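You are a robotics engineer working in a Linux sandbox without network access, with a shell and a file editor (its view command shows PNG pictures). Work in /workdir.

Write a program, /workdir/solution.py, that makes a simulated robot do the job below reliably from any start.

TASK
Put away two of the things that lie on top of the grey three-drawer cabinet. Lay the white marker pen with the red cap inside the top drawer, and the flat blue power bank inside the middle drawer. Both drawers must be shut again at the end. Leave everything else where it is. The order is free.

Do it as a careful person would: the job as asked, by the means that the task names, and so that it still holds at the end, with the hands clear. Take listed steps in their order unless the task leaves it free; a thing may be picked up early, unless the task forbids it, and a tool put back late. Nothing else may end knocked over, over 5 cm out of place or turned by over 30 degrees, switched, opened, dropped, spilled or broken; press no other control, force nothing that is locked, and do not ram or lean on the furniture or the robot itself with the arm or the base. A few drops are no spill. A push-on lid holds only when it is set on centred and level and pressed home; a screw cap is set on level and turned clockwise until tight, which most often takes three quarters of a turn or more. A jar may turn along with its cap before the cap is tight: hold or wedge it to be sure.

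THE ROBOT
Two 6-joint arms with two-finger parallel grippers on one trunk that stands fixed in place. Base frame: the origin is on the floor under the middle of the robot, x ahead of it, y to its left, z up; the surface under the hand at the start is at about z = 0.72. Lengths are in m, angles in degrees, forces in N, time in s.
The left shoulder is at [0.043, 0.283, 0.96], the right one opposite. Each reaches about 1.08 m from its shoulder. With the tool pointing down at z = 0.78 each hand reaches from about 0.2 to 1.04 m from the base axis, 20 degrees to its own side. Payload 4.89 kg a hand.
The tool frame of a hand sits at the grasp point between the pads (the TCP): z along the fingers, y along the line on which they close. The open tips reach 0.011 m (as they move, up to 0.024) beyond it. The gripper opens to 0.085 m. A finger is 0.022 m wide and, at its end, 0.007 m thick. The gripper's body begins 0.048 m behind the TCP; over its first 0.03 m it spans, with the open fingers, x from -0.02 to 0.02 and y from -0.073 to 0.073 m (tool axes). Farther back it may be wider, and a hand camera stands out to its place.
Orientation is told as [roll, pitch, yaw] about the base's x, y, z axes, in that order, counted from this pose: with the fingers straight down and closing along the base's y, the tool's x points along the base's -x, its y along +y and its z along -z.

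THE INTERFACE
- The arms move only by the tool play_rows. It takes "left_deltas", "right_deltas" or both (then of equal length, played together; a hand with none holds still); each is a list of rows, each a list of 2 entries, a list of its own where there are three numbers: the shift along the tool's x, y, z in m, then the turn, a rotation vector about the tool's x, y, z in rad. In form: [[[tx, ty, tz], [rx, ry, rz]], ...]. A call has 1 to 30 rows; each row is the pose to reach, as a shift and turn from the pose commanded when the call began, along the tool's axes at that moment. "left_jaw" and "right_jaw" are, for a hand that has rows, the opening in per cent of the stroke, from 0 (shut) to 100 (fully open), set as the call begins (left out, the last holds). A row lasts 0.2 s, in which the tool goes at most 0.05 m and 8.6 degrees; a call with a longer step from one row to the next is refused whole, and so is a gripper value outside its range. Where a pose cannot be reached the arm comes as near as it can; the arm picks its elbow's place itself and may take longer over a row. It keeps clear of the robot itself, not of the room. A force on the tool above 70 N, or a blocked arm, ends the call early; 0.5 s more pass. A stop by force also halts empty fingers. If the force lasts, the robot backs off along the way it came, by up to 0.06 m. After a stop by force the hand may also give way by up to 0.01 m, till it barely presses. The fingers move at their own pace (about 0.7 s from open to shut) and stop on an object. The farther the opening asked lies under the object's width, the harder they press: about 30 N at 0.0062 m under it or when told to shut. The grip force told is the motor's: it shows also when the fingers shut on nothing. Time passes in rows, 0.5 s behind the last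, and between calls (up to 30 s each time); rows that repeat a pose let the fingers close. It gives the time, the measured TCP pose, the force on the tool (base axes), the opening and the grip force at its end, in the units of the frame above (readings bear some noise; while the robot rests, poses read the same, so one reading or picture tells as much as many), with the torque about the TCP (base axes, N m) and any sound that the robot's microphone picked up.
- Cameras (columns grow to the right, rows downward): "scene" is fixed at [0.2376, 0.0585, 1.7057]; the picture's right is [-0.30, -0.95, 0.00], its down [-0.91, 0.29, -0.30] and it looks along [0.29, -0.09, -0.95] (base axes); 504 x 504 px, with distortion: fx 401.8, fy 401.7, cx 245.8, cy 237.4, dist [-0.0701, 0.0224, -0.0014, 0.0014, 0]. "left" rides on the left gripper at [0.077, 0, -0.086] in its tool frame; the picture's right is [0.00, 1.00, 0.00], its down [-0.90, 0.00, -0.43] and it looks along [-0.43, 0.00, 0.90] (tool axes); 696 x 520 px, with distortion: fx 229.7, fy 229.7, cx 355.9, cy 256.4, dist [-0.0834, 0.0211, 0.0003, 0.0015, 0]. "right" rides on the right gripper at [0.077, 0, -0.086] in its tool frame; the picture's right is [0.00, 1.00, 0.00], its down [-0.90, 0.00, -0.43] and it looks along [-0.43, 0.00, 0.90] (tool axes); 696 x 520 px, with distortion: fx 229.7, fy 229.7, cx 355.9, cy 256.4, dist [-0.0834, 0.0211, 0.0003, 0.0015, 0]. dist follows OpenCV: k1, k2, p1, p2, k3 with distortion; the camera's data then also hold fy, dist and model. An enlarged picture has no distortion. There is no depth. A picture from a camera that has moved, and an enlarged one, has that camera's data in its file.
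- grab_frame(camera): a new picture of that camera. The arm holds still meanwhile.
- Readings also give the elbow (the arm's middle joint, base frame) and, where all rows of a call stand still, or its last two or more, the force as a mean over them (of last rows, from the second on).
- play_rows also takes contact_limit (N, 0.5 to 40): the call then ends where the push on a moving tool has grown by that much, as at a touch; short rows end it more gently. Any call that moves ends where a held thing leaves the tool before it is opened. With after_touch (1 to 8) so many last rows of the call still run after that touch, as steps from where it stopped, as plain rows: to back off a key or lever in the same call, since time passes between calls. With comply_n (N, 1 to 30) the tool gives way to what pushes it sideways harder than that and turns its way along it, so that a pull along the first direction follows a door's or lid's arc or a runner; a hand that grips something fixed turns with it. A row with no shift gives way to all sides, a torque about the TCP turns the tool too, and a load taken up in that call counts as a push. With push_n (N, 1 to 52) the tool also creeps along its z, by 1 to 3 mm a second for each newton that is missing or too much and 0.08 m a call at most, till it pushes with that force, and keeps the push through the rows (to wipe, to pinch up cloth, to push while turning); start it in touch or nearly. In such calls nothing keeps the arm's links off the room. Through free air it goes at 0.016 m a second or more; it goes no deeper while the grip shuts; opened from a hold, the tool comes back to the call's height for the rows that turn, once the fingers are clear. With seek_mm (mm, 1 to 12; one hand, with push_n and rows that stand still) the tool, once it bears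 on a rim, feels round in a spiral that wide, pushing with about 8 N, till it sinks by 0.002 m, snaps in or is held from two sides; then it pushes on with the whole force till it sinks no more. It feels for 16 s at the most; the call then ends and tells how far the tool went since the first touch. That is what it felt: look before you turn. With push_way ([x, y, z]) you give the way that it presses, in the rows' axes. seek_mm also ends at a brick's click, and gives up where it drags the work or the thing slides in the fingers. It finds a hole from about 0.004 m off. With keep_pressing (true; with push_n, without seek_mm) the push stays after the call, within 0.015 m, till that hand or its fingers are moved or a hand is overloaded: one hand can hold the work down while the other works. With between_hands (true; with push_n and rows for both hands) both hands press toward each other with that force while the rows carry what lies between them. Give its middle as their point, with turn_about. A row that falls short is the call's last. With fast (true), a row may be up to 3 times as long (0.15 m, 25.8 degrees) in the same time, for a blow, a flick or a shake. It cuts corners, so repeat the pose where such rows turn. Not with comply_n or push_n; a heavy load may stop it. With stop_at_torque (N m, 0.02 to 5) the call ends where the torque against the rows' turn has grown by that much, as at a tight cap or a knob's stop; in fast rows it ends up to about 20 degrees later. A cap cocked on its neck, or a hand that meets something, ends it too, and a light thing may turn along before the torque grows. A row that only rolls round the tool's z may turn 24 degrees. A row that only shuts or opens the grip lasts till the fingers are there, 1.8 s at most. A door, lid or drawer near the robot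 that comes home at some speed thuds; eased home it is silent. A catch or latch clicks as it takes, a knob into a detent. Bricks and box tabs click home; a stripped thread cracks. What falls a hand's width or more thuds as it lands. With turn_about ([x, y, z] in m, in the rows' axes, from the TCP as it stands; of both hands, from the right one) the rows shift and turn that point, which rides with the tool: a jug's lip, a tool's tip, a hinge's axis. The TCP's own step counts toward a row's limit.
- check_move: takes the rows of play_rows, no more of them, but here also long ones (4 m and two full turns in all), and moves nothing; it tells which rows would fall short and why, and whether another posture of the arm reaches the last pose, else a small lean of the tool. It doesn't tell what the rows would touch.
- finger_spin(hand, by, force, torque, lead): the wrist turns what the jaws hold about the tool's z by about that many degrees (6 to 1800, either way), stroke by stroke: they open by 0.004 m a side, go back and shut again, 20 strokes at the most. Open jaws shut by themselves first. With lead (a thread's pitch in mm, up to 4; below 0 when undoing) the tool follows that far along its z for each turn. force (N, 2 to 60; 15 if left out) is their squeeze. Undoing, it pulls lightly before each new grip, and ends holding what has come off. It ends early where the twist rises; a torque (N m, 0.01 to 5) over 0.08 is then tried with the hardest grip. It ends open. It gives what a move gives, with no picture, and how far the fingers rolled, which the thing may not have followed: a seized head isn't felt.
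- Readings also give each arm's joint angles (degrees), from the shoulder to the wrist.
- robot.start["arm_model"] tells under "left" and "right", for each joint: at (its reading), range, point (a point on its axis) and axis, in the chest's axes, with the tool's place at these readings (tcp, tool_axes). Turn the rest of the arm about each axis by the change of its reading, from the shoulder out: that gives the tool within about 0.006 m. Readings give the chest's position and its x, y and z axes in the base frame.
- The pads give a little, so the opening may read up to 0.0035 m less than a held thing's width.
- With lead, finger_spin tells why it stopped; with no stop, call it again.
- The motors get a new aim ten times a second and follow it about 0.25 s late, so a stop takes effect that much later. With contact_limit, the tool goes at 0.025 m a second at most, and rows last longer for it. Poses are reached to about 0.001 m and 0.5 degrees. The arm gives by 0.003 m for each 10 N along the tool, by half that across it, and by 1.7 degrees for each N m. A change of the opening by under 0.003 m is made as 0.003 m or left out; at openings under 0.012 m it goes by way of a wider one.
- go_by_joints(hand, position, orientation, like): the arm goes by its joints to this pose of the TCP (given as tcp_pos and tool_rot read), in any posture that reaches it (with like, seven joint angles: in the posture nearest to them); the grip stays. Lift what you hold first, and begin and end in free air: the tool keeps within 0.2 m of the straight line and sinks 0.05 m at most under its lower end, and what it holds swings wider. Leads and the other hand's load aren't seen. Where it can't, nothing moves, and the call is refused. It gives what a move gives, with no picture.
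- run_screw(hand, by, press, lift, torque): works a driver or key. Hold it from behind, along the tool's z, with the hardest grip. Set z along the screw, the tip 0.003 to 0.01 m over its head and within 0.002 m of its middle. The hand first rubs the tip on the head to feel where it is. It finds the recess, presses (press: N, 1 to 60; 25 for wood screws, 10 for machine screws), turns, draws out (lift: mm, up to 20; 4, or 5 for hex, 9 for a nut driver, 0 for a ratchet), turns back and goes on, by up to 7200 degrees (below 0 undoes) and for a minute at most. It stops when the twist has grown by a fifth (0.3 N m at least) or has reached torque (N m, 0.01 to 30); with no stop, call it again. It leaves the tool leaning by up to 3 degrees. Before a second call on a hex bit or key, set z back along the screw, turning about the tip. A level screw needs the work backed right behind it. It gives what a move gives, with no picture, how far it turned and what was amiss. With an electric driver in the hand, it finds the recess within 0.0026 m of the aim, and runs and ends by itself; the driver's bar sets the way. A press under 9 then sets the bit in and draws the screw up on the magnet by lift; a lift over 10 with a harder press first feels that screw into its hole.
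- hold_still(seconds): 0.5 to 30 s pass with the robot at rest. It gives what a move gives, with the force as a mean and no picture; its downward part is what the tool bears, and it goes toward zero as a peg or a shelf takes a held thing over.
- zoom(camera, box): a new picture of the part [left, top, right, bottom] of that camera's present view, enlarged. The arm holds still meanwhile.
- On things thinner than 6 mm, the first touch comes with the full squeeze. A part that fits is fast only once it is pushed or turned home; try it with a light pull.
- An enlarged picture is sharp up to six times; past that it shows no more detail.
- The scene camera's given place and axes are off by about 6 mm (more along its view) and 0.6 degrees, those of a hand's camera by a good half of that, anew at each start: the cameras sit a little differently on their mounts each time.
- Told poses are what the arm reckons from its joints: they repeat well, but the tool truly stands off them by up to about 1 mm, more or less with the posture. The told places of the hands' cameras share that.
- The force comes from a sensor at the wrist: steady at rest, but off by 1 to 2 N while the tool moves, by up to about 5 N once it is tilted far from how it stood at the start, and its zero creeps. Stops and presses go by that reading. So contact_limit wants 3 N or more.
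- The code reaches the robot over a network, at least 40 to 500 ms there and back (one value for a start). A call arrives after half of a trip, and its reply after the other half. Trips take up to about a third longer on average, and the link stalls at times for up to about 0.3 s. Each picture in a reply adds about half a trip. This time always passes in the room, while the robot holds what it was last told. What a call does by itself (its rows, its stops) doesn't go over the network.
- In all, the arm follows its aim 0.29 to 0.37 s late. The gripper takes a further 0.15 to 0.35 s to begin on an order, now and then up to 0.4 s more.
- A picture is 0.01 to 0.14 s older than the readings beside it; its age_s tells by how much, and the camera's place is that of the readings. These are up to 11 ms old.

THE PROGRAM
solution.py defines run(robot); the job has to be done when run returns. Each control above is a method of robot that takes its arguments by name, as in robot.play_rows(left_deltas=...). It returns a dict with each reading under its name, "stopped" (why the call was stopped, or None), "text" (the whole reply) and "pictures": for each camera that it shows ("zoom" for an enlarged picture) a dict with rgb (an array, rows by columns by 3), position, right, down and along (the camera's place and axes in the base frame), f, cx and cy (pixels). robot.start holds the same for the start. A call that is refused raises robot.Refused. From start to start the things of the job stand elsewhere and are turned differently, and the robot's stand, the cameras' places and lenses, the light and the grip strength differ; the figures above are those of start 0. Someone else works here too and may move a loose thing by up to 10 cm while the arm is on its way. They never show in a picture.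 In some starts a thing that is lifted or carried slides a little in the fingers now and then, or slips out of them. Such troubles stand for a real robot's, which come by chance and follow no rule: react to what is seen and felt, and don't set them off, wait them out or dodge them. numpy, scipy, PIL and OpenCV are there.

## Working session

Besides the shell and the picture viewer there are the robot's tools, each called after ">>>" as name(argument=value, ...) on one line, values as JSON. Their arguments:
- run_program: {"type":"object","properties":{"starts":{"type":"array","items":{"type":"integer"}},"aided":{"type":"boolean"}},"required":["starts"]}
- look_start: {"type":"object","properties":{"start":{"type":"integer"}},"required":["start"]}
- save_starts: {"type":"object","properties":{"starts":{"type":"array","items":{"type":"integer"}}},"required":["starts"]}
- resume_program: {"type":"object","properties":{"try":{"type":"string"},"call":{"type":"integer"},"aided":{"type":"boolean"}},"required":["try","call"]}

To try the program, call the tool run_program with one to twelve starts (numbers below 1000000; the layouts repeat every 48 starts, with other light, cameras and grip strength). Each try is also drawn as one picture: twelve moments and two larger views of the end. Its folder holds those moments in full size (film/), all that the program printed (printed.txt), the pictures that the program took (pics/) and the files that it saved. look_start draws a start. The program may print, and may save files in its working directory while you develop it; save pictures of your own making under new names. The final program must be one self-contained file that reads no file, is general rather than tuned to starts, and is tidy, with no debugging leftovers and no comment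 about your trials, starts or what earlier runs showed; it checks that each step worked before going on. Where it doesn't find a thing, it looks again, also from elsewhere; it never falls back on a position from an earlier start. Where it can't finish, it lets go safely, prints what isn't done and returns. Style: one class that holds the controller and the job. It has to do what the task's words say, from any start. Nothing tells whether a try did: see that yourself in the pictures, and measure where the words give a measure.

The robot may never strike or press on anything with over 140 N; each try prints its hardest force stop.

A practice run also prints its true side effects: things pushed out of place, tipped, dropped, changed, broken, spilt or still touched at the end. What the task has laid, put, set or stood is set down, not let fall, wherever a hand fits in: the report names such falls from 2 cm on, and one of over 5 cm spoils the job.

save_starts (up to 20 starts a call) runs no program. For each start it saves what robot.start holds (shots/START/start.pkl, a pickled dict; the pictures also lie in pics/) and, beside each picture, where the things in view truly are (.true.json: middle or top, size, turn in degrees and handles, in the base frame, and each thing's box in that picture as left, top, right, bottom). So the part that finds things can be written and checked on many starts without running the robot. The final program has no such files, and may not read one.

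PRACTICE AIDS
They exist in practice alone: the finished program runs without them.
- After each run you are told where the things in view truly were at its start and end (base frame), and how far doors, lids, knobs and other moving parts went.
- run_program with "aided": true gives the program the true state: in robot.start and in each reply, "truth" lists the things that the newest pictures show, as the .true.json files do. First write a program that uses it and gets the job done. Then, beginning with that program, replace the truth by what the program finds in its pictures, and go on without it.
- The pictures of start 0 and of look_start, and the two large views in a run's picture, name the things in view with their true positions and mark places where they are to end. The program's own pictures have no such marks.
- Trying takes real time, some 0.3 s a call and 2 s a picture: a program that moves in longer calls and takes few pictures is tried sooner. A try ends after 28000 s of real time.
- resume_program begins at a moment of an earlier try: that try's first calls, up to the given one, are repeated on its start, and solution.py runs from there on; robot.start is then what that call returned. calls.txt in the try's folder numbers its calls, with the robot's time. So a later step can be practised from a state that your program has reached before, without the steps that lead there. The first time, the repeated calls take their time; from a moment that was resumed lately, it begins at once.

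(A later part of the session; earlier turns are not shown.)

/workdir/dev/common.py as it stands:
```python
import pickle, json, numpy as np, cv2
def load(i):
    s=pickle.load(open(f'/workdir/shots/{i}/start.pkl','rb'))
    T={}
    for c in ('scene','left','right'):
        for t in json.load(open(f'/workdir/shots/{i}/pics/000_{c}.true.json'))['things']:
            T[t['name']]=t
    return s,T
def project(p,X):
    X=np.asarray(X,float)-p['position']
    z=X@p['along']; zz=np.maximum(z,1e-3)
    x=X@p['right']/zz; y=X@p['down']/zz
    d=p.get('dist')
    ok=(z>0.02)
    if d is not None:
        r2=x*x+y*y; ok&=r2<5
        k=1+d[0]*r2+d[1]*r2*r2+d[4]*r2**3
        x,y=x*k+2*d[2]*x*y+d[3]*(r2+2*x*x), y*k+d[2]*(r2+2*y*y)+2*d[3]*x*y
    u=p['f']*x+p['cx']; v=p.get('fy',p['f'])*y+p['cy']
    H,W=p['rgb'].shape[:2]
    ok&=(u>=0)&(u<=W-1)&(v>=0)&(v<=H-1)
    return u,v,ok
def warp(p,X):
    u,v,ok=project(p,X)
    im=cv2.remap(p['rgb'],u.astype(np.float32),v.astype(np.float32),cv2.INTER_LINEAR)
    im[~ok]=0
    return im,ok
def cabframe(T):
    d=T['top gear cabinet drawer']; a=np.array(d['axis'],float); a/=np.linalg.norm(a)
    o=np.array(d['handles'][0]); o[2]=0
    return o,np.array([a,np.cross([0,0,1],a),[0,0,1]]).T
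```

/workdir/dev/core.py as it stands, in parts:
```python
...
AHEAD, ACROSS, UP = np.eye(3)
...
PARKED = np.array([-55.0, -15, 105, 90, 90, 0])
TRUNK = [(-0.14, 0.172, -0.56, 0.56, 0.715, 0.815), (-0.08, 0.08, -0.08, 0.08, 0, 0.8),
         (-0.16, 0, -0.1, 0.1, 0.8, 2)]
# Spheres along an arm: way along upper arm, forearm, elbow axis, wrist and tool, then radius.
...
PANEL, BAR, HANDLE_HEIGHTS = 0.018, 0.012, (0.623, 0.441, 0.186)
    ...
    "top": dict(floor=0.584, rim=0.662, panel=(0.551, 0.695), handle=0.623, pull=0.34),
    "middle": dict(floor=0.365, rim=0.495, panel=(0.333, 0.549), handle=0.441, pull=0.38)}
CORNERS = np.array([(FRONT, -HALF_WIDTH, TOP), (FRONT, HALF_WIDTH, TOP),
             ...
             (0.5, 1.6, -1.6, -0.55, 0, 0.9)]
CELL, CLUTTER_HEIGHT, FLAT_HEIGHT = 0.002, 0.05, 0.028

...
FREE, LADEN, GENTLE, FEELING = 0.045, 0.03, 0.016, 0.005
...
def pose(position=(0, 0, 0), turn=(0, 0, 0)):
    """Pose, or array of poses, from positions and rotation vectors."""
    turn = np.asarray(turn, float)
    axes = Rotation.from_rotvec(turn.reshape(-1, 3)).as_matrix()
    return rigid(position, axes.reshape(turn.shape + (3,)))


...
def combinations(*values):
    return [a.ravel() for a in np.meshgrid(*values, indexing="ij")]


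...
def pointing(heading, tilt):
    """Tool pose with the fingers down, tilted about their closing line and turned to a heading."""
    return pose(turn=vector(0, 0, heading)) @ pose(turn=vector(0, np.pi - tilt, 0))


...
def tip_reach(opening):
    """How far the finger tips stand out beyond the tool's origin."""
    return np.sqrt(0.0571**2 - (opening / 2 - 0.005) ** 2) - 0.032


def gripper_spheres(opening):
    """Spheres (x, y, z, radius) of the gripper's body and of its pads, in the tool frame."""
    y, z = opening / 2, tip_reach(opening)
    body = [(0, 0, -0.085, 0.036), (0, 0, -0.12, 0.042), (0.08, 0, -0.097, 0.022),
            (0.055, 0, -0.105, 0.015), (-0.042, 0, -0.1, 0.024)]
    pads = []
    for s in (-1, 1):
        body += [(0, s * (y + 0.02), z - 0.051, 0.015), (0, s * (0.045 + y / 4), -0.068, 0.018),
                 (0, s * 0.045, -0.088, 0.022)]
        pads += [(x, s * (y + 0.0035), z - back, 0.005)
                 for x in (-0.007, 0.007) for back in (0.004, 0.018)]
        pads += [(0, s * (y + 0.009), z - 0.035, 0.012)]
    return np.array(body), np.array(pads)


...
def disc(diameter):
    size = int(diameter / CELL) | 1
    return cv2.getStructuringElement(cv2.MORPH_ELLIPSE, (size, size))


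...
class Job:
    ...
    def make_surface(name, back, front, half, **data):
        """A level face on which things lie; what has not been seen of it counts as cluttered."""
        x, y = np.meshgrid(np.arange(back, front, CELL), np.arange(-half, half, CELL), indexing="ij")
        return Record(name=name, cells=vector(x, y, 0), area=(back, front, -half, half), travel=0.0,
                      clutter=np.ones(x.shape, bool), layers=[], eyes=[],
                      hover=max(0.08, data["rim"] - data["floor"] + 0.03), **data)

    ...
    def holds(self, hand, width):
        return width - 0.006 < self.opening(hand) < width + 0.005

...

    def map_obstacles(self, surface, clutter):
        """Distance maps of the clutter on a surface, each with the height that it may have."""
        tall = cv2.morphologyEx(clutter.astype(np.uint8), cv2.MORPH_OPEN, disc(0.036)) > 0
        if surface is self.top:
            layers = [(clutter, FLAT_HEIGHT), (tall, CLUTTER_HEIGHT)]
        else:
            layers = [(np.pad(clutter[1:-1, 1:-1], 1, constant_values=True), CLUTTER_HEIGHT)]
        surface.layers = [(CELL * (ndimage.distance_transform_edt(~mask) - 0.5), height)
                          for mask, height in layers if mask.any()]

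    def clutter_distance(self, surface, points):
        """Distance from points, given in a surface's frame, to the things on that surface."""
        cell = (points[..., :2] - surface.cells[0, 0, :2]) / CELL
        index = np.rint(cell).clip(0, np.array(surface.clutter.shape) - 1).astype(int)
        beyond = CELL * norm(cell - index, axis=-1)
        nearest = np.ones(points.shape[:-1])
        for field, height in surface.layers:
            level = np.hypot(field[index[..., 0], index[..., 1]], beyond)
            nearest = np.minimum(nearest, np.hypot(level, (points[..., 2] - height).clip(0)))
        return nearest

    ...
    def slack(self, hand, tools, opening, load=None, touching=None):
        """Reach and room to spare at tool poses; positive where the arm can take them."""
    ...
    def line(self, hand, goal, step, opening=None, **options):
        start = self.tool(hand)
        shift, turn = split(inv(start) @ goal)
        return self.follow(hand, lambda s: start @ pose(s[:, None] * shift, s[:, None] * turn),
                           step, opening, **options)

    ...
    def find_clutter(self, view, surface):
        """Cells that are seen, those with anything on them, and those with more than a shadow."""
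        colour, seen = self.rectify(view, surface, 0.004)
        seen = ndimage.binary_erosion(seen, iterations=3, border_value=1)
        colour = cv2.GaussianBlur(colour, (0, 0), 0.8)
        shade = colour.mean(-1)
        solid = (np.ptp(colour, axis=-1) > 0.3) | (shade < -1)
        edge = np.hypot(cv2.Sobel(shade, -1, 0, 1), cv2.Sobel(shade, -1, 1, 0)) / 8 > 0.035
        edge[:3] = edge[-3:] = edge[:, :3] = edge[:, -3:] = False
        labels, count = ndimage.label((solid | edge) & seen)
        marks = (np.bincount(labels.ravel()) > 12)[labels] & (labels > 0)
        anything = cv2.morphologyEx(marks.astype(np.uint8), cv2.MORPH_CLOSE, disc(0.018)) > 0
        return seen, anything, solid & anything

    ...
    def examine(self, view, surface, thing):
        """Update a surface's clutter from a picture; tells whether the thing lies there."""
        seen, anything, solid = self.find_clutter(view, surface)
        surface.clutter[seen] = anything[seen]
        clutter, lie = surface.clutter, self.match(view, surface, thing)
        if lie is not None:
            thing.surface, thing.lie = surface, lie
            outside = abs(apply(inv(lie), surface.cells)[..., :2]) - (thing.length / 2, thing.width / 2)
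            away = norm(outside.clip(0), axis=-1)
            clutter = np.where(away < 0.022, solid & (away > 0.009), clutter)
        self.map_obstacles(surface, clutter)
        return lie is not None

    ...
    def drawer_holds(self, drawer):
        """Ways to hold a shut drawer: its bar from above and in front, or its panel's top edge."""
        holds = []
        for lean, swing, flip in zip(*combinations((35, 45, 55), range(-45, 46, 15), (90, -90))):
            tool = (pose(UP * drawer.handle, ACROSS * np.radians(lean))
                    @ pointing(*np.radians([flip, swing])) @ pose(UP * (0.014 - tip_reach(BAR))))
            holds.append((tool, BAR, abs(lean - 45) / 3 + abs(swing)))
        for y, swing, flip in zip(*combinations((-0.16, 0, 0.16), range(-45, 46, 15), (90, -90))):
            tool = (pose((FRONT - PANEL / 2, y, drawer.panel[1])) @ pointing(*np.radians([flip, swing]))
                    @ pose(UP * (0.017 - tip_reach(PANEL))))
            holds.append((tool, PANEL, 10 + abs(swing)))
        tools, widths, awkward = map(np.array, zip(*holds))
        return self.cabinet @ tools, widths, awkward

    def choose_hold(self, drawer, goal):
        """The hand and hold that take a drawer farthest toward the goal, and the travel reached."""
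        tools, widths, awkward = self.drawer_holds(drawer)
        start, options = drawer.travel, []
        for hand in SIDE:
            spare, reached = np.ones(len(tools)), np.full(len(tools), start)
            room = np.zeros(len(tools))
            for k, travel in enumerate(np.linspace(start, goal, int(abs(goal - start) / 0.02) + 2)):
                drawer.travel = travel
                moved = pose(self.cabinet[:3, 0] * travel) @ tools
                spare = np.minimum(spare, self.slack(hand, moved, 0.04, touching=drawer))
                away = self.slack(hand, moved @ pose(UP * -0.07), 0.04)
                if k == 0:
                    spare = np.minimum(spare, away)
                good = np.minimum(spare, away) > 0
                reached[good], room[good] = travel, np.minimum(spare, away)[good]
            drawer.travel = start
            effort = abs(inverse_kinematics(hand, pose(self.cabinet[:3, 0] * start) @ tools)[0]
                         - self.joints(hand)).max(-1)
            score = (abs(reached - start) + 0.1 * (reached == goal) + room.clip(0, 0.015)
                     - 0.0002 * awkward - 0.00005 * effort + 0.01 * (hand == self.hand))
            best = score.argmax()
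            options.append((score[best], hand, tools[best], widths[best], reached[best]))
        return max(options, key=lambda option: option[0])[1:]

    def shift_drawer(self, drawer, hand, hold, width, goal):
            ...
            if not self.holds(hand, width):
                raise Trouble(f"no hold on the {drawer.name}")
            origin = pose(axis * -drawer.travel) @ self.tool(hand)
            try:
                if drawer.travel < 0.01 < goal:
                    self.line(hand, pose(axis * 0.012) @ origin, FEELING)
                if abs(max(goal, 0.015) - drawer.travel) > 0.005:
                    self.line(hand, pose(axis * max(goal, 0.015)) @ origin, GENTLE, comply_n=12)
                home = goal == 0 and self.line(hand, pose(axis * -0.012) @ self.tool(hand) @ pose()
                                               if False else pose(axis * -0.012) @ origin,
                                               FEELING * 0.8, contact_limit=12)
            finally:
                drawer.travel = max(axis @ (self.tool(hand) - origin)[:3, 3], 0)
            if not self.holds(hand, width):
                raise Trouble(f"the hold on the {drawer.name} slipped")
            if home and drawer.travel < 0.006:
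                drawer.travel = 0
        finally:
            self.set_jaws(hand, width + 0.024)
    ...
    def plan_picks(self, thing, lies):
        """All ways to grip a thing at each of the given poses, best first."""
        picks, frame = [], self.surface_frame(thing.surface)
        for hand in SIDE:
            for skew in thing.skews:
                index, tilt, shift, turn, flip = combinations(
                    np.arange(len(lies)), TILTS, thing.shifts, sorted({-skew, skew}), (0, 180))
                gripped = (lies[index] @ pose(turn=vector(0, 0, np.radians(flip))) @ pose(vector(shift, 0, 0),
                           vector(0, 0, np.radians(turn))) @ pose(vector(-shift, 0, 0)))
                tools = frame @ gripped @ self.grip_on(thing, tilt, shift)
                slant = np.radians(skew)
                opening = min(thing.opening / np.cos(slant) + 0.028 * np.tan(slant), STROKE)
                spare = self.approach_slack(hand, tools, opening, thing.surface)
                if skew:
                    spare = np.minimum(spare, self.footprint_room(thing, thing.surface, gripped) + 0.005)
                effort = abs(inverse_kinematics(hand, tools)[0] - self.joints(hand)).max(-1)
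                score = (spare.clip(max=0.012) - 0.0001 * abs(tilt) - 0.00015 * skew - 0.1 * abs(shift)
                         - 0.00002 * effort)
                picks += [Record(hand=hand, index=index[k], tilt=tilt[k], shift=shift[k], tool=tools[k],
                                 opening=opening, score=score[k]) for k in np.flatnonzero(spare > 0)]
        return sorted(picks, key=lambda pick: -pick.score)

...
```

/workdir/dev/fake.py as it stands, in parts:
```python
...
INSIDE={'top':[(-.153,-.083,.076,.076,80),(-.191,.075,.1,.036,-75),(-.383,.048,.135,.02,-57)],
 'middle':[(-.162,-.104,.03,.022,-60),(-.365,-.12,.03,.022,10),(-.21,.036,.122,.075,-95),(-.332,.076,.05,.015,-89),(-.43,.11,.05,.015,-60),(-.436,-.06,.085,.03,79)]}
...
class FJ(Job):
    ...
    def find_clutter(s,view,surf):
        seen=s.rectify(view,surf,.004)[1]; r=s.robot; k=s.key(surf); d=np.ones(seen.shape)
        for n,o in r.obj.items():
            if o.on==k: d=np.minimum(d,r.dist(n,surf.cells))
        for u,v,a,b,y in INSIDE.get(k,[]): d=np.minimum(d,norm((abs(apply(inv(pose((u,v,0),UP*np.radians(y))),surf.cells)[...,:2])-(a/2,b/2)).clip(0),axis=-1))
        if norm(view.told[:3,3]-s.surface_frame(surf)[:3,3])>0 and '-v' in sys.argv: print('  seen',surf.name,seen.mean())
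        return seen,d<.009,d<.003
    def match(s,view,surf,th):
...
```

```bash
cd /workdir/dev; python3 - <<'E'
import re
s=open('core.py').read()
def rep(a,b,cnt=1):
    global s
    assert s.count(a)>=1,a
    s=s.replace(a,b)
rep('''    def map_obstacles(self, surface, clutter):
        """Distance maps of the clutter on a surface, each with the height that it may have."""
        tall = cv2.morphologyEx(clutter.astype(np.uint8), cv2.MORPH_OPEN, disc(0.036)) > 0
        if surface is self.top:
            layers = [(clutter, FLAT_HEIGHT), (tall, CLUTTER_HEIGHT)]
        else:
            layers = [(np.pad(clutter[1:-1, 1:-1], 1, constant_values=True), CLUTTER_HEIGHT)]
        surface.layers = [(CELL * (ndimage.distance_transform_edt(~mask) - 0.5), height)
                          for mask, height in layers if mask.any()]
''','''    def map_obstacles(self, surface, clutter):
        """Distance maps of the clutter on a surface, each with the height that it may have.

        Things on the top lie down, so only stout ones are tall; in a drawer, slim ones may stand.
        """
        if surface is not self.top:
            clutter = np.pad(clutter[1:-1, 1:-1], 1, constant_values=SOLID)
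        slimmest = disc(0.03 if surface is self.top else 0.01)
        tall = cv2.morphologyEx((clutter == SOLID).astype(np.uint8), cv2.MORPH_OPEN, slimmest) > 0
        surface.layers = [(CELL * (ndimage.distance_transform_edt(~mask) - 0.5), height) for mask, height
                          in ((clutter != BARE, FLAT_HEIGHT), (tall, CLUTTER_HEIGHT)) if mask.any()]
''')
rep("CELL, CLUTTER_HEIGHT, FLAT_HEIGHT = 0.002, 0.05, 0.028","CELL, CLUTTER_HEIGHT, FLAT_HEIGHT = 0.002, 0.05, 0.026\nBARE, FAINT, SOLID = range(3)")
rep("clutter=np.ones(x.shape, bool)","clutter=np.full(x.shape, SOLID)")
rep('''        """Cells that are seen, those with anything on them, and those with more than a shadow."""''','''        """Which cells of a surface are seen, and whether each is bare, faintly marked or covered."""''')
rep("return seen, anything, solid & anything","return seen, anything * np.where(solid, SOLID, FAINT)")
rep('''        seen, anything, solid = self.find_clutter(view, surface)
        surface.clutter[seen] = anything[seen]''','''        seen, clutter = self.find_clutter(view, surface)
        surface.clutter[seen] = clutter[seen]''')
rep("clutter = np.where(away < 0.022, solid & (away > 0.009), clutter)","clutter = np.where(away < np.where(clutter == SOLID, 0.009, 0.022), BARE, clutter)")
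rep('''        for lean, swing, flip in zip(*combinations((35, 45, 55), range(-45, 46, 15), (90, -90))):
            tool = (pose(UP * drawer.handle, ACROSS * np.radians(lean))
                    @ pointing(*np.radians([flip, swing])) @ pose(UP * (0.014 - tip_reach(BAR))))
            holds.append((tool, BAR, abs(lean - 45) / 3 + abs(swing)))
        for y, swing, flip in zip(*combinations((-0.16, 0, 0.16), range(-45, 46, 15), (90, -90))):''','''        for y, lean, swing, flip in zip(*combinations(
                (-0.02, 0, 0.02), range(35, 72, 6), range(-40, 41, 10), (90, -90))):
            tool = (pose((0, y, drawer.handle), ACROSS * np.radians(lean))
                    @ pointing(*np.radians([flip, swing])) @ pose(UP * (0.014 - tip_reach(BAR))))
            holds.append((tool, BAR, abs(lean - 45) + abs(swing) + 200 * abs(y)))
        for y, swing, flip in zip(*combinations((-0.16, 0, 0.16), range(-45, 46, 15), (90, -90))):''')
rep('''            spare, reached = np.ones(len(tools)), np.full(len(tools), start)
            room = np.zeros(len(tools))
            for k, travel in enumerate(np.linspace(start, goal, int(abs(goal - start) / 0.02) + 2)):
                drawer.travel = travel
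                moved = pose(self.cabinet[:3, 0] * travel) @ tools
                spare = np.minimum(spare, self.slack(hand, moved, 0.04, touching=drawer))
                away = self.slack(hand, moved @ pose(UP * -0.07), 0.04)
                if k == 0:
                    spare = np.minimum(spare, away)
                good = np.minimum(spare, away) > 0
                reached[good], room[good] = travel, np.minimum(spare, away)[good]
            drawer.travel = start
''','''            alive, reached, room = np.arange(len(tools)), np.full(len(tools), start), np.ones(len(tools))
            for travel in np.linspace(start, goal, int(abs(goal - start) / 0.02) + 2):
                drawer.travel = travel
                moved = pose(self.cabinet[:3, 0] * travel) @ tools[alive]
                spare = np.minimum(self.slack(hand, moved, 0.04, touching=drawer),
                                   self.slack(hand, moved @ pose(UP * -0.06), 0.04))
                alive = alive[spare > 0]
                reached[alive], room[alive] = travel, np.minimum(room[alive], spare[spare > 0])
            drawer.travel = start
''')
rep("room.clip(0, 0.015)","(reached != start) * room.clip(0, 0.015)")
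rep("pose(UP * -0.07)","pose(UP * -0.06)")
rep('''                home = goal == 0 and self.line(hand, pose(axis * -0.012) @ self.tool(hand) @ pose()
                                               if False else pose(axis * -0.012) @ origin,
                                               FEELING * 0.8, contact_limit=12)''','''                home = goal == 0 and self.line(hand, pose(axis * -0.012) @ origin, FEELING, contact_limit=12)''')
rep("handle=0.441, pull=0.38","handle=0.441, pull=0.425")
open('core.py','w').write(s)
s=open('fake.py').read()
rep('''        for u,v,a,b,y in INSIDE.get(k,[]): d=np.minimum(d,norm(''','''        for u,v,a,b,y in INSIDE.get(k,[]): d=np.minimum(d,.0031*(a==.122)+norm(''')
rep("return seen,d<.009,d<.003","return seen,(d<.008)*1+(d<.003)")
open('fake.py','w').write(s)
E
export OMP_NUM_THREADS=1 OPENBLAS_NUM_THREADS=1; timeout 570 python3 fake.py 0
```

```text
0/0 ok t232 c82 p9 cpu11 l:bar 0.34 r:mar t0 s0.02 o0.04 [10,39] @-0.27,0.02 l:bar 0.00 l:bar 0.42 r:SLIDE 0.03 tilt30 r:pow t-30 s0 o0.09 [9,21] @-0.30,-0.07 l:bar 0.00 
1/0 ok t242 c90 p7 cpu17 l:bar 0.34 r:mar t0 s0.0 o0.04 [12,41] @-0.27,-0.09 l:bar 0.00 l:bar 0.37 l:pan 0.43 r:pow t30 s0 o0.09 [-2,6] @-0.30,-0.07 r:pan 0.10 r:bar 0.00 
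2/0 ok t214 c76 p8 cpu10 r:bar 0.34 r:mar t-10 s0.04 o0.04 [7,36] @-0.25,-0.06 r:bar 0.00 l:bar 0.43 r:pow t20 s0 o0.09 [4,15] @-0.27,-0.09 l:bar 0.00 Trying again: no way to grip the marker.
3/0 ok t213 c74 p7 cpu15 l:bar 0.34 r:mar t0 s0.0 o0.04 [12,41] @-0.27,-0.10 l:bar 0.00 l:bar 0.42 r:pow t30 s0 o0.09 [-1,2] @-0.26,-0.10 l:bar 0.00 
4/0 ok t200 c72 p7 cpu9 l:bar 0.34 l:mar t0 s0.0 o0.04 [12,40] @-0.27,-0.09 l:bar 0.00 l:bar 0.43 r:pow t20 s0 o0.09 [6,13] @-0.26,-0.09 l:bar 0.00 
5/0 ok t217 c75 p7 cpu15 l:bar 0.34 r:mar t0 s0.0 o0.04 [12,41] @-0.26,-0.00 l:bar 0.00 l:bar 0.43 r:pow t-30 s0 o0.09 [9,17] @-0.30,-0.07 l:bar 0.00 
6/0 ok t197 c71 p7 cpu8 l:bar 0.34 l:mar t0 s0.0 o0.04 [11,40] @-0.27,-0.07 l:bar 0.00 l:bar 0.43 r:pow t20 s0 o0.09 [10,16] @-0.26,-0.10 l:bar 0.00 
7/0 ok t231 c79 p7 cpu24 l:bar 0.34 r:mar t-47 s0.0 o0.05 [-1,19] @-0.27,0.04 l:bar 0.00 l:bar 0.42 r:pow t30 s0 o0.09 [9,17] @-0.31,-0.06 l:bar 0.00 
8/0 ok t241 c84 p9 cpu13 l:bar 0.34 r:mar t0 s0.0 o0.04 [12,41] @-0.26,-0.00 l:bar 0.00 l:bar 0.41 r:SLIDE 0.06 tilt30 r:pow t30 s0 o0.09 [9,19] @-0.29,-0.08 l:bar 0.00 
9/0 FAIL t74 c28 p17 cpu15 l:bar 0.34 Trying again: no way to grip the marker. | EXC the marker could not be put away
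10/0 ok t231 c82 p9 cpu14 l:bar 0.34 r:mar t0 s0.0 o0.04 [11,41] @-0.26,-0.00 l:bar 0.00 l:bar 0.42 r:SLIDE 0.06 tilt30 r:pow t-30 s0 o0.09 [9,14] @-0.31,-0.06 l:bar 0.00 
11/0 ok t223 c77 p7 cpu16 l:bar 0.34 r:mar t0 s0.0 o0.04 [12,41] @-0.26,-0.09 l:bar 0.00 l:bar 0.41 r:pow t30 s0 o0.09 [9,18] @-0.29,-0.08 l:bar 0.00 
12/0 ok t242 c90 p7 cpu13 l:bar 0.34 r:mar t0 s0.0 o0.04 [12,40] @-0.26,-0.05 l:bar 0.00 l:bar 0.37 l:pan 0.43 r:pow t30 s0 o0.09 [9,18] @-0.30,-0.07 r:pan 0.10 r:bar 0.00 
13/0 ok t215 c74 p7 cpu8 l:bar 0.34 r:mar t0 s0.0 o0.04 [12,40] @-0.27,-0.07 l:bar 0.00 l:bar 0.43 r:pow t-30 s0 o0.09 [9,21] @-0.30,-0.07 l:bar 0.00 
14/0 ok t356 c144 p17 cpu83 l:bar 0.17 l:pan 0.34 l:mar t-40 s0.02 o0.04 [6,33] @-0.26,0.02 l:pan 0.08 l:bar 0.00 r:bar 0.33 r:pan 0.35 l:SLIDE 0.03 tilt30 l:pow t10 s0 o0.09 [11,25] @-0.38,-0.11 l:pow t-20 s0 o0.09 [10,26] @-0.36,-0.11 l:pow t-20 s0 o0.09 [10,25] @-0.35,-0.12 l:pow t-20 s0 o0.09 [10,25] @-0.33,-0.13 l:pow t-30 s0 o0.09 [9,7] @-0.26,-0.10 l:pan 0.10 l:bar 0.00 Trying again: no free way for the right arm. | Trying again: no free way for the left arm.
15/0 ok t232 c83 p9 cpu11 l:bar 0.34 r:mar t0 s0.0 o0.04 [12,41] @-0.27,-0.10 l:bar 0.00 l:bar 0.43 r:SLIDE 0.05 tilt30 r:pow t20 s0 o0.09 [10,13] @-0.26,-0.10 l:bar 0.00 
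16/0 ok t325 c121 p9 cpu25 r:bar 0.23 r:pan 0.34 l:mar t30 s0.0 o0.06 [1,28] @-0.26,0.02 l:pan 0.08 l:bar 0.00 r:bar 0.33 r:pan 0.41 l:SLIDE 0.19 tilt48 l:pow t0 s0 o0.09 [12,29] @-0.27,-0.08 r:pan 0.14 r:bar 0.00 
17/0 ok t240 c84 p9 cpu11 l:bar 0.34 r:mar t0 s0.04 o0.04 [7,36] @-0.27,0.02 l:bar 0.00 l:bar 0.43 r:SLIDE 0.09 tilt0 l:pow t-10 s0 o0.09 [9,29] @-0.27,-0.10 l:bar 0.00 
18/0 ok t234 c84 p9 cpu10 r:bar 0.34 r:mar t0 s0.0 o0.04 [12,41] @-0.27,-0.10 r:bar 0.00 l:bar 0.42 r:SLIDE 0.09 tilt30 r:pow t-20 s0 o0.09 [9,15] @-0.26,-0.10 l:bar 0.00 
19/0 ok t230 c88 p7 cpu21 r:bar 0.34 r:mar t0 s0.0 o0.04 [12,40] @-0.26,-0.09 r:bar 0.00 l:bar 0.37 l:pan 0.43 r:pow t20 s0 o0.09 [9,20] @-0.27,-0.09 r:pan 0.10 r:bar 0.00 
20/0 ok t212 c74 p7 cpu14 l:bar 0.34 r:mar t0 s0.0 o0.04 [12,41] @-0.27,-0.09 l:bar 0.00 l:bar 0.43 r:pow t20 s0 o0.09 [10,13] @-0.25,-0.10 l:bar 0.00 
21/0 ok t210 c73 p7 cpu13 r:bar 0.34 r:mar t-30 s0.02 o0.05 [5,30] @-0.28,0.03 l:bar 0.00 l:bar 0.42 r:pow t30 s0 o0.09 [-3,-0] @-0.27,-0.10 l:bar 0.00 
22/0 ok t235 c85 p9 cpu10 r:bar 0.34 r:mar t0 s0.0 o0.04 [12,41] @-0.26,-0.06 r:bar 0.00 l:bar 0.42 r:SLIDE 0.11 tilt48 r:pow t20 s0 o0.09 [10,16] @-0.26,-0.10 l:bar 0.00 
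23/0 ok t211 c75 p7 cpu19 r:bar 0.34 r:mar t-10 s0.0 o0.04 [9,39] @-0.26,-0.10 r:bar 0.00 l:bar 0.43 r:pow t30 s0 o0.09 [3,12] @-0.30,-0.07 l:bar 0.00 
24/0 ok t234 c82 p9 cpu11 l:bar 0.34 r:mar t0 s0.0 o0.04 [12,41] @-0.26,-0.09 l:bar 0.00 l:bar 0.42 r:SLIDE 0.09 tilt30 r:pow t20 s0 o0.09 [10,20] @-0.28,-0.08 l:bar 0.00 
25/0 ok t272 c111 p9 cpu40 l:bar 0.17 l:pan 0.34 l:mar t30 s0.0 o0.09 [1,28] @-0.26,-0.05 l:pan 0.08 l:bar 0.00 r:bar 0.33 r:pan 0.35 r:pow t-20 s0 o0.09 [10,30] @-0.31,0.12 r:pow t-20 s0 o0.09 [10,30] @-0.28,-0.09 r:pan 0.10 r:bar 0.00 Trying again: no free way for the right arm.
26/0 ok t298 c116 p9 cpu29 l:bar 0.21 l:pan 0.34 l:mar t30 s-0.04 o0.05 [-4,23] @-0.26,-0.08 l:pan 0.08 l:bar 0.00 r:bar 0.35 r:pan 0.41 l:SLIDE 0.06 tilt40 l:pow t-10 s0 o0.09 [11,30] @-0.27,-0.10 l:pan 0.10 l:bar 0.00 Trying again: no free way for the right arm.
27/0 ok t219 c76 p7 cpu7 l:bar 0.34 r:mar t-10 s0.02 o0.04 [9,38] @-0.26,0.01 l:bar 0.00 l:bar 0.41 r:pow t-30 s0 o0.09 [9,21] @-0.30,-0.07 l:bar 0.00 
28/0 ok t236 c83 p9 cpu14 l:bar 0.34 r:mar t0 s0.0 o0.04 [12,40] @-0.27,-0.07 l:bar 0.00 l:bar 0.43 r:SLIDE 0.12 tilt48 r:pow t-30 s0 o0.09 [9,14] @-0.31,-0.06 l:bar 0.00 
29/0 ok t214 c76 p7 cpu11 r:bar 0.34 r:mar t0 s0.0 o0.04 [12,41] @-0.27,-0.10 r:bar 0.00 l:bar 0.43 r:pow t-10 s0 o0.09 [10,29] @-0.27,-0.10 r:bar 0.00 
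30/0 ok t214 c75 p7 cpu8 l:bar 0.34 r:mar t0 s0.0 o0.04 [12,41] @-0.26,-0.02 l:bar 0.00 l:bar 0.43 r:pow t-30 s0 o0.09 [9,17] @-0.31,-0.06 l:bar 0.00 
31/0 ok t231 c82 p9 cpu13 l:bar 0.34 r:mar t0 s0.0 o0.04 [12,40] @-0.27,-0.10 l:bar 0.00 l:bar 0.43 r:SLIDE 0.04 tilt30 r:pow t30 s0 o0.09 [9,19] @-0.31,-0.06 l:bar 0.00 
32/0 ok t208 c73 p7 cpu8 r:bar 0.34 r:mar t10 s0.0 o0.04 [11,40] @-0.27,-0.09 r:bar 0.00 l:bar 0.43 r:pow t20 s0 o0.09 [-1,10] @-0.27,-0.09 l:bar 0.00 
33/0 ok t363 c144 p17 cpu87 l:bar 0.17 l:pan 0.34 l:mar t30 s0.0 o0.04 [9,36] @-0.26,0.01 l:pan 0.08 l:bar 0.00 r:bar 0.33 r:pan 0.35 l:SLIDE 0.06 tilt30 l:pow t10 s0 o0.09 [11,26] @-0.37,-0.12 l:pow t10 s0 o0.09 [11,25] @-0.36,-0.12 l:pow t20 s0 o0.09 [10,21] @-0.35,-0.12 l:pow t20 s0 o0.09 [10,21] @-0.33,-0.12 l:pow t30 s0 o0.09 [9,11] @-0.27,-0.10 l:pan 0.10 l:bar 0.00 Trying again: no free way for the right arm. | Trying again: no free way for the left arm.
34/0 ok t236 c83 p9 cpu11 l:bar 0.34 r:mar t10 s0.0 o0.05 [9,37] @-0.27,-0.09 l:bar 0.00 l:bar 0.43 r:SLIDE 0.08 tilt48 r:pow t30 s0 o0.09 [9,19] @-0.31,-0.06 l:bar 0.00 
35/0 ok t231 c81 p9 cpu11 l:bar 0.34 r:mar t0 s0.0 o0.04 [12,41] @-0.27,-0.09 l:bar 0.00 l:bar 0.42 r:SLIDE 0.08 tilt15 r:pow t20 s0 o0.09 [10,20] @-0.28,-0.08 l:bar 0.00 
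36/0 ok t214 c75 p7 cpu8 l:bar 0.34 r:mar t0 s0.0 o0.04 [12,41] @-0.26,-0.00 l:bar 0.00 l:bar 0.42 r:pow t20 s0 o0.09 [10,14] @-0.26,-0.10 l:bar 0.00 
37/0 ok t230 c86 p7 cpu15 l:bar 0.34 r:mar t0 s0.02 o0.04 [10,39] @-0.26,0.03 l:bar 0.00 l:bar 0.35 l:pan 0.42 r:pow t20 s0 o0.09 [10,22] @-0.27,-0.09 r:pan 0.10 r:bar 0.00 
38/0 ok t241 c85 p9 cpu15 l:bar 0.34 r:mar t0 s0.02 o0.04 [9,37] @-0.25,-0.06 l:bar 0.00 l:bar 0.41 r:SLIDE 0.06 tilt40 r:pow t-30 s0 o0.09 [9,17] @-0.28,-0.08 l:bar 0.00 
39/0 ok t209 c76 p7 cpu17 l:bar 0.34 l:mar t0 s-0.02 o0.04 [9,38] @-0.28,-0.09 l:bar 0.00 l:bar 0.41 r:pow t-30 s0 o0.09 [9,16] @-0.28,-0.08 l:bar 0.00 
40/0 ok t231 c84 p9 cpu11 r:bar 0.34 r:mar t0 s0.0 o0.04 [12,41] @-0.27,-0.09 r:bar 0.00 l:bar 0.42 r:SLIDE 0.07 tilt30 r:pow t-20 s0 o0.09 [10,24] @-0.27,-0.09 l:bar 0.00 
41/0 ok t214 c73 p7 cpu16 l:bar 0.34 r:mar t-20 s0.0 o0.06 [4,33] @-0.26,0.01 l:bar 0.00 l:bar 0.43 r:pow t30 s0 o0.09 [5,12] @-0.31,-0.06 l:bar 0.00 
42/0 ok t241 c90 p7 cpu18 l:bar 0.34 r:mar t0 s0.0 o0.04 [12,41] @-0.26,-0.00 l:bar 0.00 l:bar 0.37 l:pan 0.43 r:pow t30 s0 o0.09 [2,10] @-0.30,-0.07 r:pan 0.10 r:bar 0.00 
43/0 ok t212 c74 p7 cpu15 r:bar 0.34 r:mar t0 s0.0 o0.04 [12,41] @-0.27,-0.09 r:bar 0.00 l:bar 0.42 r:pow t30 s0 o0.09 [9,18] @-0.30,-0.07 l:bar 0.00 
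44/0 ok t232 c82 p8 cpu10 l:bar 0.34 r:mar t0 s0.0 o0.04 [12,40] @-0.27,-0.10 l:bar 0.00 l:bar 0.43 r:SLIDE 0.04 tilt40 r:pow t-30 s0 o0.09 [1,12] @-0.30,-0.07 l:bar 0.00 
45/0 ok t186 c70 p7 cpu11 r:bar 0.34 r:mar t0 s0.0 o0.04 [12,40] @-0.27,-0.08 r:bar 0.00 r:bar 0.43 r:pow t-30 s0 o0.09 [9,20] @-0.29,-0.08 r:bar 0.00 
46/0 ok t251 c95 p9 cpu24 l:bar 0.34 r:mar t0 s0.0 o0.04 [12,40] @-0.27,-0.10 l:bar 0.00 l:bar 0.35 l:pan 0.42 r:SLIDE 0.07 tilt30 r:pow t-20 s0 o0.09 [10,20] @-0.27,-0.09 r:pan 0.10 r:bar 0.00 
47/0 ok t219 c76 p7 cpu8 l:bar 0.34 r:mar t0 s0.0 o0.04 [12,41] @-0.26,-0.00 l:bar 0.00 l:bar 0.43 r:pow t20 s0 o0.09 [-0,-0] @-0.25,-0.10 l:bar 0.00 
```

```bash
cd /workdir/dev; cat > ed.py <<'E'
class Ed:
    def __init__(s,f): s.f=f; s.s=open(f).read()
    def rep(s,a,b):
        assert s.s.count(a)>=1,a
        s.s=s.s.replace(a,b)
    def between(s,a,b,new):
        i=s.s.index(a); j=s.s.index(b,i); s.s=s.s[:i]+new+s.s[j:]
    def __enter__(s): return s
    def __exit__(s,t,*a):
        if t is None: open(s.f,'w').write(s.s)
E
python3 - <<'E'
from ed import Ed
with Ed('core.py') as e:
    e.between('        if surface is not self.top:\n            clutter = np.pad','    def clutter_distance','''        if surface is self.top:
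            inside = CELL * ndimage.distance_transform_edt(clutter != BARE)
            layers = [(inside > 0.008, 0.036), (inside > 0.016, 0.045)]
        else:
            clutter = np.pad(clutter[1:-1, 1:-1], 1, constant_values=SOLID)
            layers = [(ndimage.binary_opening(clutter == SOLID, disc(0.01)), CLUTTER_HEIGHT)]
        surface.layers = [(CELL * (ndimage.distance_transform_edt(~mask) - 0.5), height)
                          for mask, height in layers + [(clutter != BARE, FLAT_HEIGHT)] if mask.any()]

''')
    e.rep('''        body += [(0, s * (y + 0.02), z - 0.051, 0.015), (0, s * (0.045 + y / 4), -0.068, 0.018),
                 (0, s * 0.045, -0.088, 0.022)]
''','''        body += [(x, s * (y + 0.025), z - 0.051, 0.009) for x in (-0.008, 0.008)]
        body += [(0, s * (0.045 + y / 4), -0.068, 0.018), (0, s * 0.045, -0.088, 0.022)]
''')
    e.rep('''TRUNK = [(-0.14, 0.172, -0.56, 0.56, 0.715, 0.815), (-0.08, 0.08, -0.08, 0.08, 0, 0.8),
         (-0.16, 0, -0.1, 0.1, 0.8, 2)]''','''TRUNK = [(-0.14, 0.172, -0.56, 0.56, 0, 0.815), (-0.16, 0, -0.1, 0.1, 0.8, 2)]''')
    e.rep("- 0.0001 * abs(tilt) - 0.00015 * skew","- 0.0001 * np.maximum(-tilt, 2 * tilt) - 0.00015 * skew")
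E
export OMP_NUM_THREADS=1 OPENBLAS_NUM_THREADS=1; timeout 570 python3 fake.py 0 2 9 14 16 25 26 33 45 3 19 29 37
```

```text
2/0 ok t202 c73 p8 cpu11 r:bar 0.34 r:mar t-10 s0.02 o0.04 [9,38] @-0.26,-0.04 l:bar 0.00 l:bar 0.43 r:pow t20 s0 o0.09 [2,13] @-0.27,-0.09 l:bar 0.00 Trying again: no way to grip the marker.
9/0 ok t215 c75 p7 cpu7 l:bar 0.34 r:mar t10 s-0.04 o0.04 [-3,26] @-0.26,-0.04 l:bar 0.00 l:bar 0.43 r:pow t20 s0 o0.09 [6,6] @-0.25,-0.10 l:bar 0.00 
14/0 ok t328 c139 p17 cpu73 l:bar 0.17 l:pan 0.34 l:mar t-40 s0.02 o0.04 [6,33] @-0.26,0.02 l:pan 0.08 l:bar 0.00 l:bar 0.15 l:pan 0.35 l:SLIDE 0.03 tilt30 l:pow t-10 s0 o0.09 [11,28] @-0.38,-0.11 l:pow t-20 s0 o0.09 [10,26] @-0.36,-0.11 l:pow t-20 s0 o0.09 [10,25] @-0.35,-0.12 l:pow t-20 s0 o0.09 [10,25] @-0.33,-0.13 l:pow t-30 s0 o0.09 [9,8] @-0.25,-0.10 l:pan 0.10 l:bar 0.00 Trying again: no free way for the left arm.
16/0 ok t327 c123 p9 cpu23 r:bar 0.23 r:pan 0.34 l:mar t-40 s0.0 o0.05 [5,32] @-0.26,-0.01 l:pan 0.08 l:bar 0.00 r:bar 0.21 r:pan 0.41 l:SLIDE 0.19 tilt48 l:pow t-10 s0 o0.09 [11,29] @-0.26,-0.09 r:pan 0.14 r:bar 0.00 
25/0 ok t268 c110 p9 cpu29 l:bar 0.17 l:pan 0.34 l:mar t-30 s0.0 o0.09 [1,29] @-0.26,-0.02 l:pan 0.06 l:bar 0.00 l:bar 0.15 l:pan 0.35 r:pow t-20 s0 o0.09 [10,30] @-0.31,0.12 r:pow t-20 s0 o0.09 [10,30] @-0.28,-0.09 r:pan 0.10 r:bar 0.00 Trying again: no free way for the right arm.
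26/0 ok t304 c118 p9 cpu24 l:bar 0.21 l:pan 0.34 l:mar t30 s-0.04 o0.04 [-0,26] @-0.25,-0.08 l:pan 0.08 l:bar 0.00 r:bar 0.21 r:pan 0.41 l:SLIDE 0.06 tilt40 l:pow t-10 s0 o0.09 [11,30] @-0.27,-0.10 l:pan 0.10 l:bar 0.00 
33/0 ok t262 c112 p9 cpu22 l:bar 0.17 l:pan 0.34 l:mar t-30 s0.0 o0.05 [7,34] @-0.26,0.02 l:pan 0.08 l:bar 0.00 l:bar 0.15 l:pan 0.35 l:SLIDE 0.06 tilt30 l:pow t10 s0 o0.09 [10,24] @-0.28,-0.09 l:pan 0.10 l:bar 0.00 
45/0 ok t180 c68 p7 cpu11 r:bar 0.34 r:mar t0 s0.0 o0.04 [12,40] @-0.26,-0.00 r:bar 0.00 r:bar 0.43 r:pow t-30 s0 o0.09 [9,20] @-0.29,-0.08 r:bar 0.00 
3/0 ok t241 c91 p7 cpu17 l:bar 0.34 r:mar t0 s0.0 o0.04 [12,41] @-0.27,-0.10 l:bar 0.00 l:bar 0.33 l:pan 0.42 r:pow t30 s0 o0.09 [-5,-2] @-0.26,-0.10 l:pan 0.10 l:bar 0.00 
19/0 ok t230 c89 p7 cpu17 r:bar 0.34 r:mar t0 s0.0 o0.04 [12,40] @-0.26,-0.07 r:bar 0.00 l:bar 0.37 l:pan 0.43 r:pow t-20 s0 o0.09 [8,20] @-0.27,-0.09 r:pan 0.10 r:bar 0.00 
29/0 ok t190 c71 p7 cpu17 r:bar 0.34 r:mar t0 s0.0 o0.04 [12,41] @-0.27,-0.10 r:bar 0.00 r:bar 0.43 r:pow t-10 s0 o0.09 [10,29] @-0.27,-0.10 r:bar 0.00 
37/0 ok t230 c86 p7 cpu15 l:bar 0.34 r:mar t0 s0.0 o0.04 [12,41] @-0.26,-0.00 l:bar 0.00 l:bar 0.35 l:pan 0.42 r:pow t20 s0 o0.09 [8,20] @-0.27,-0.09 r:pan 0.10 r:bar 0.00 
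```

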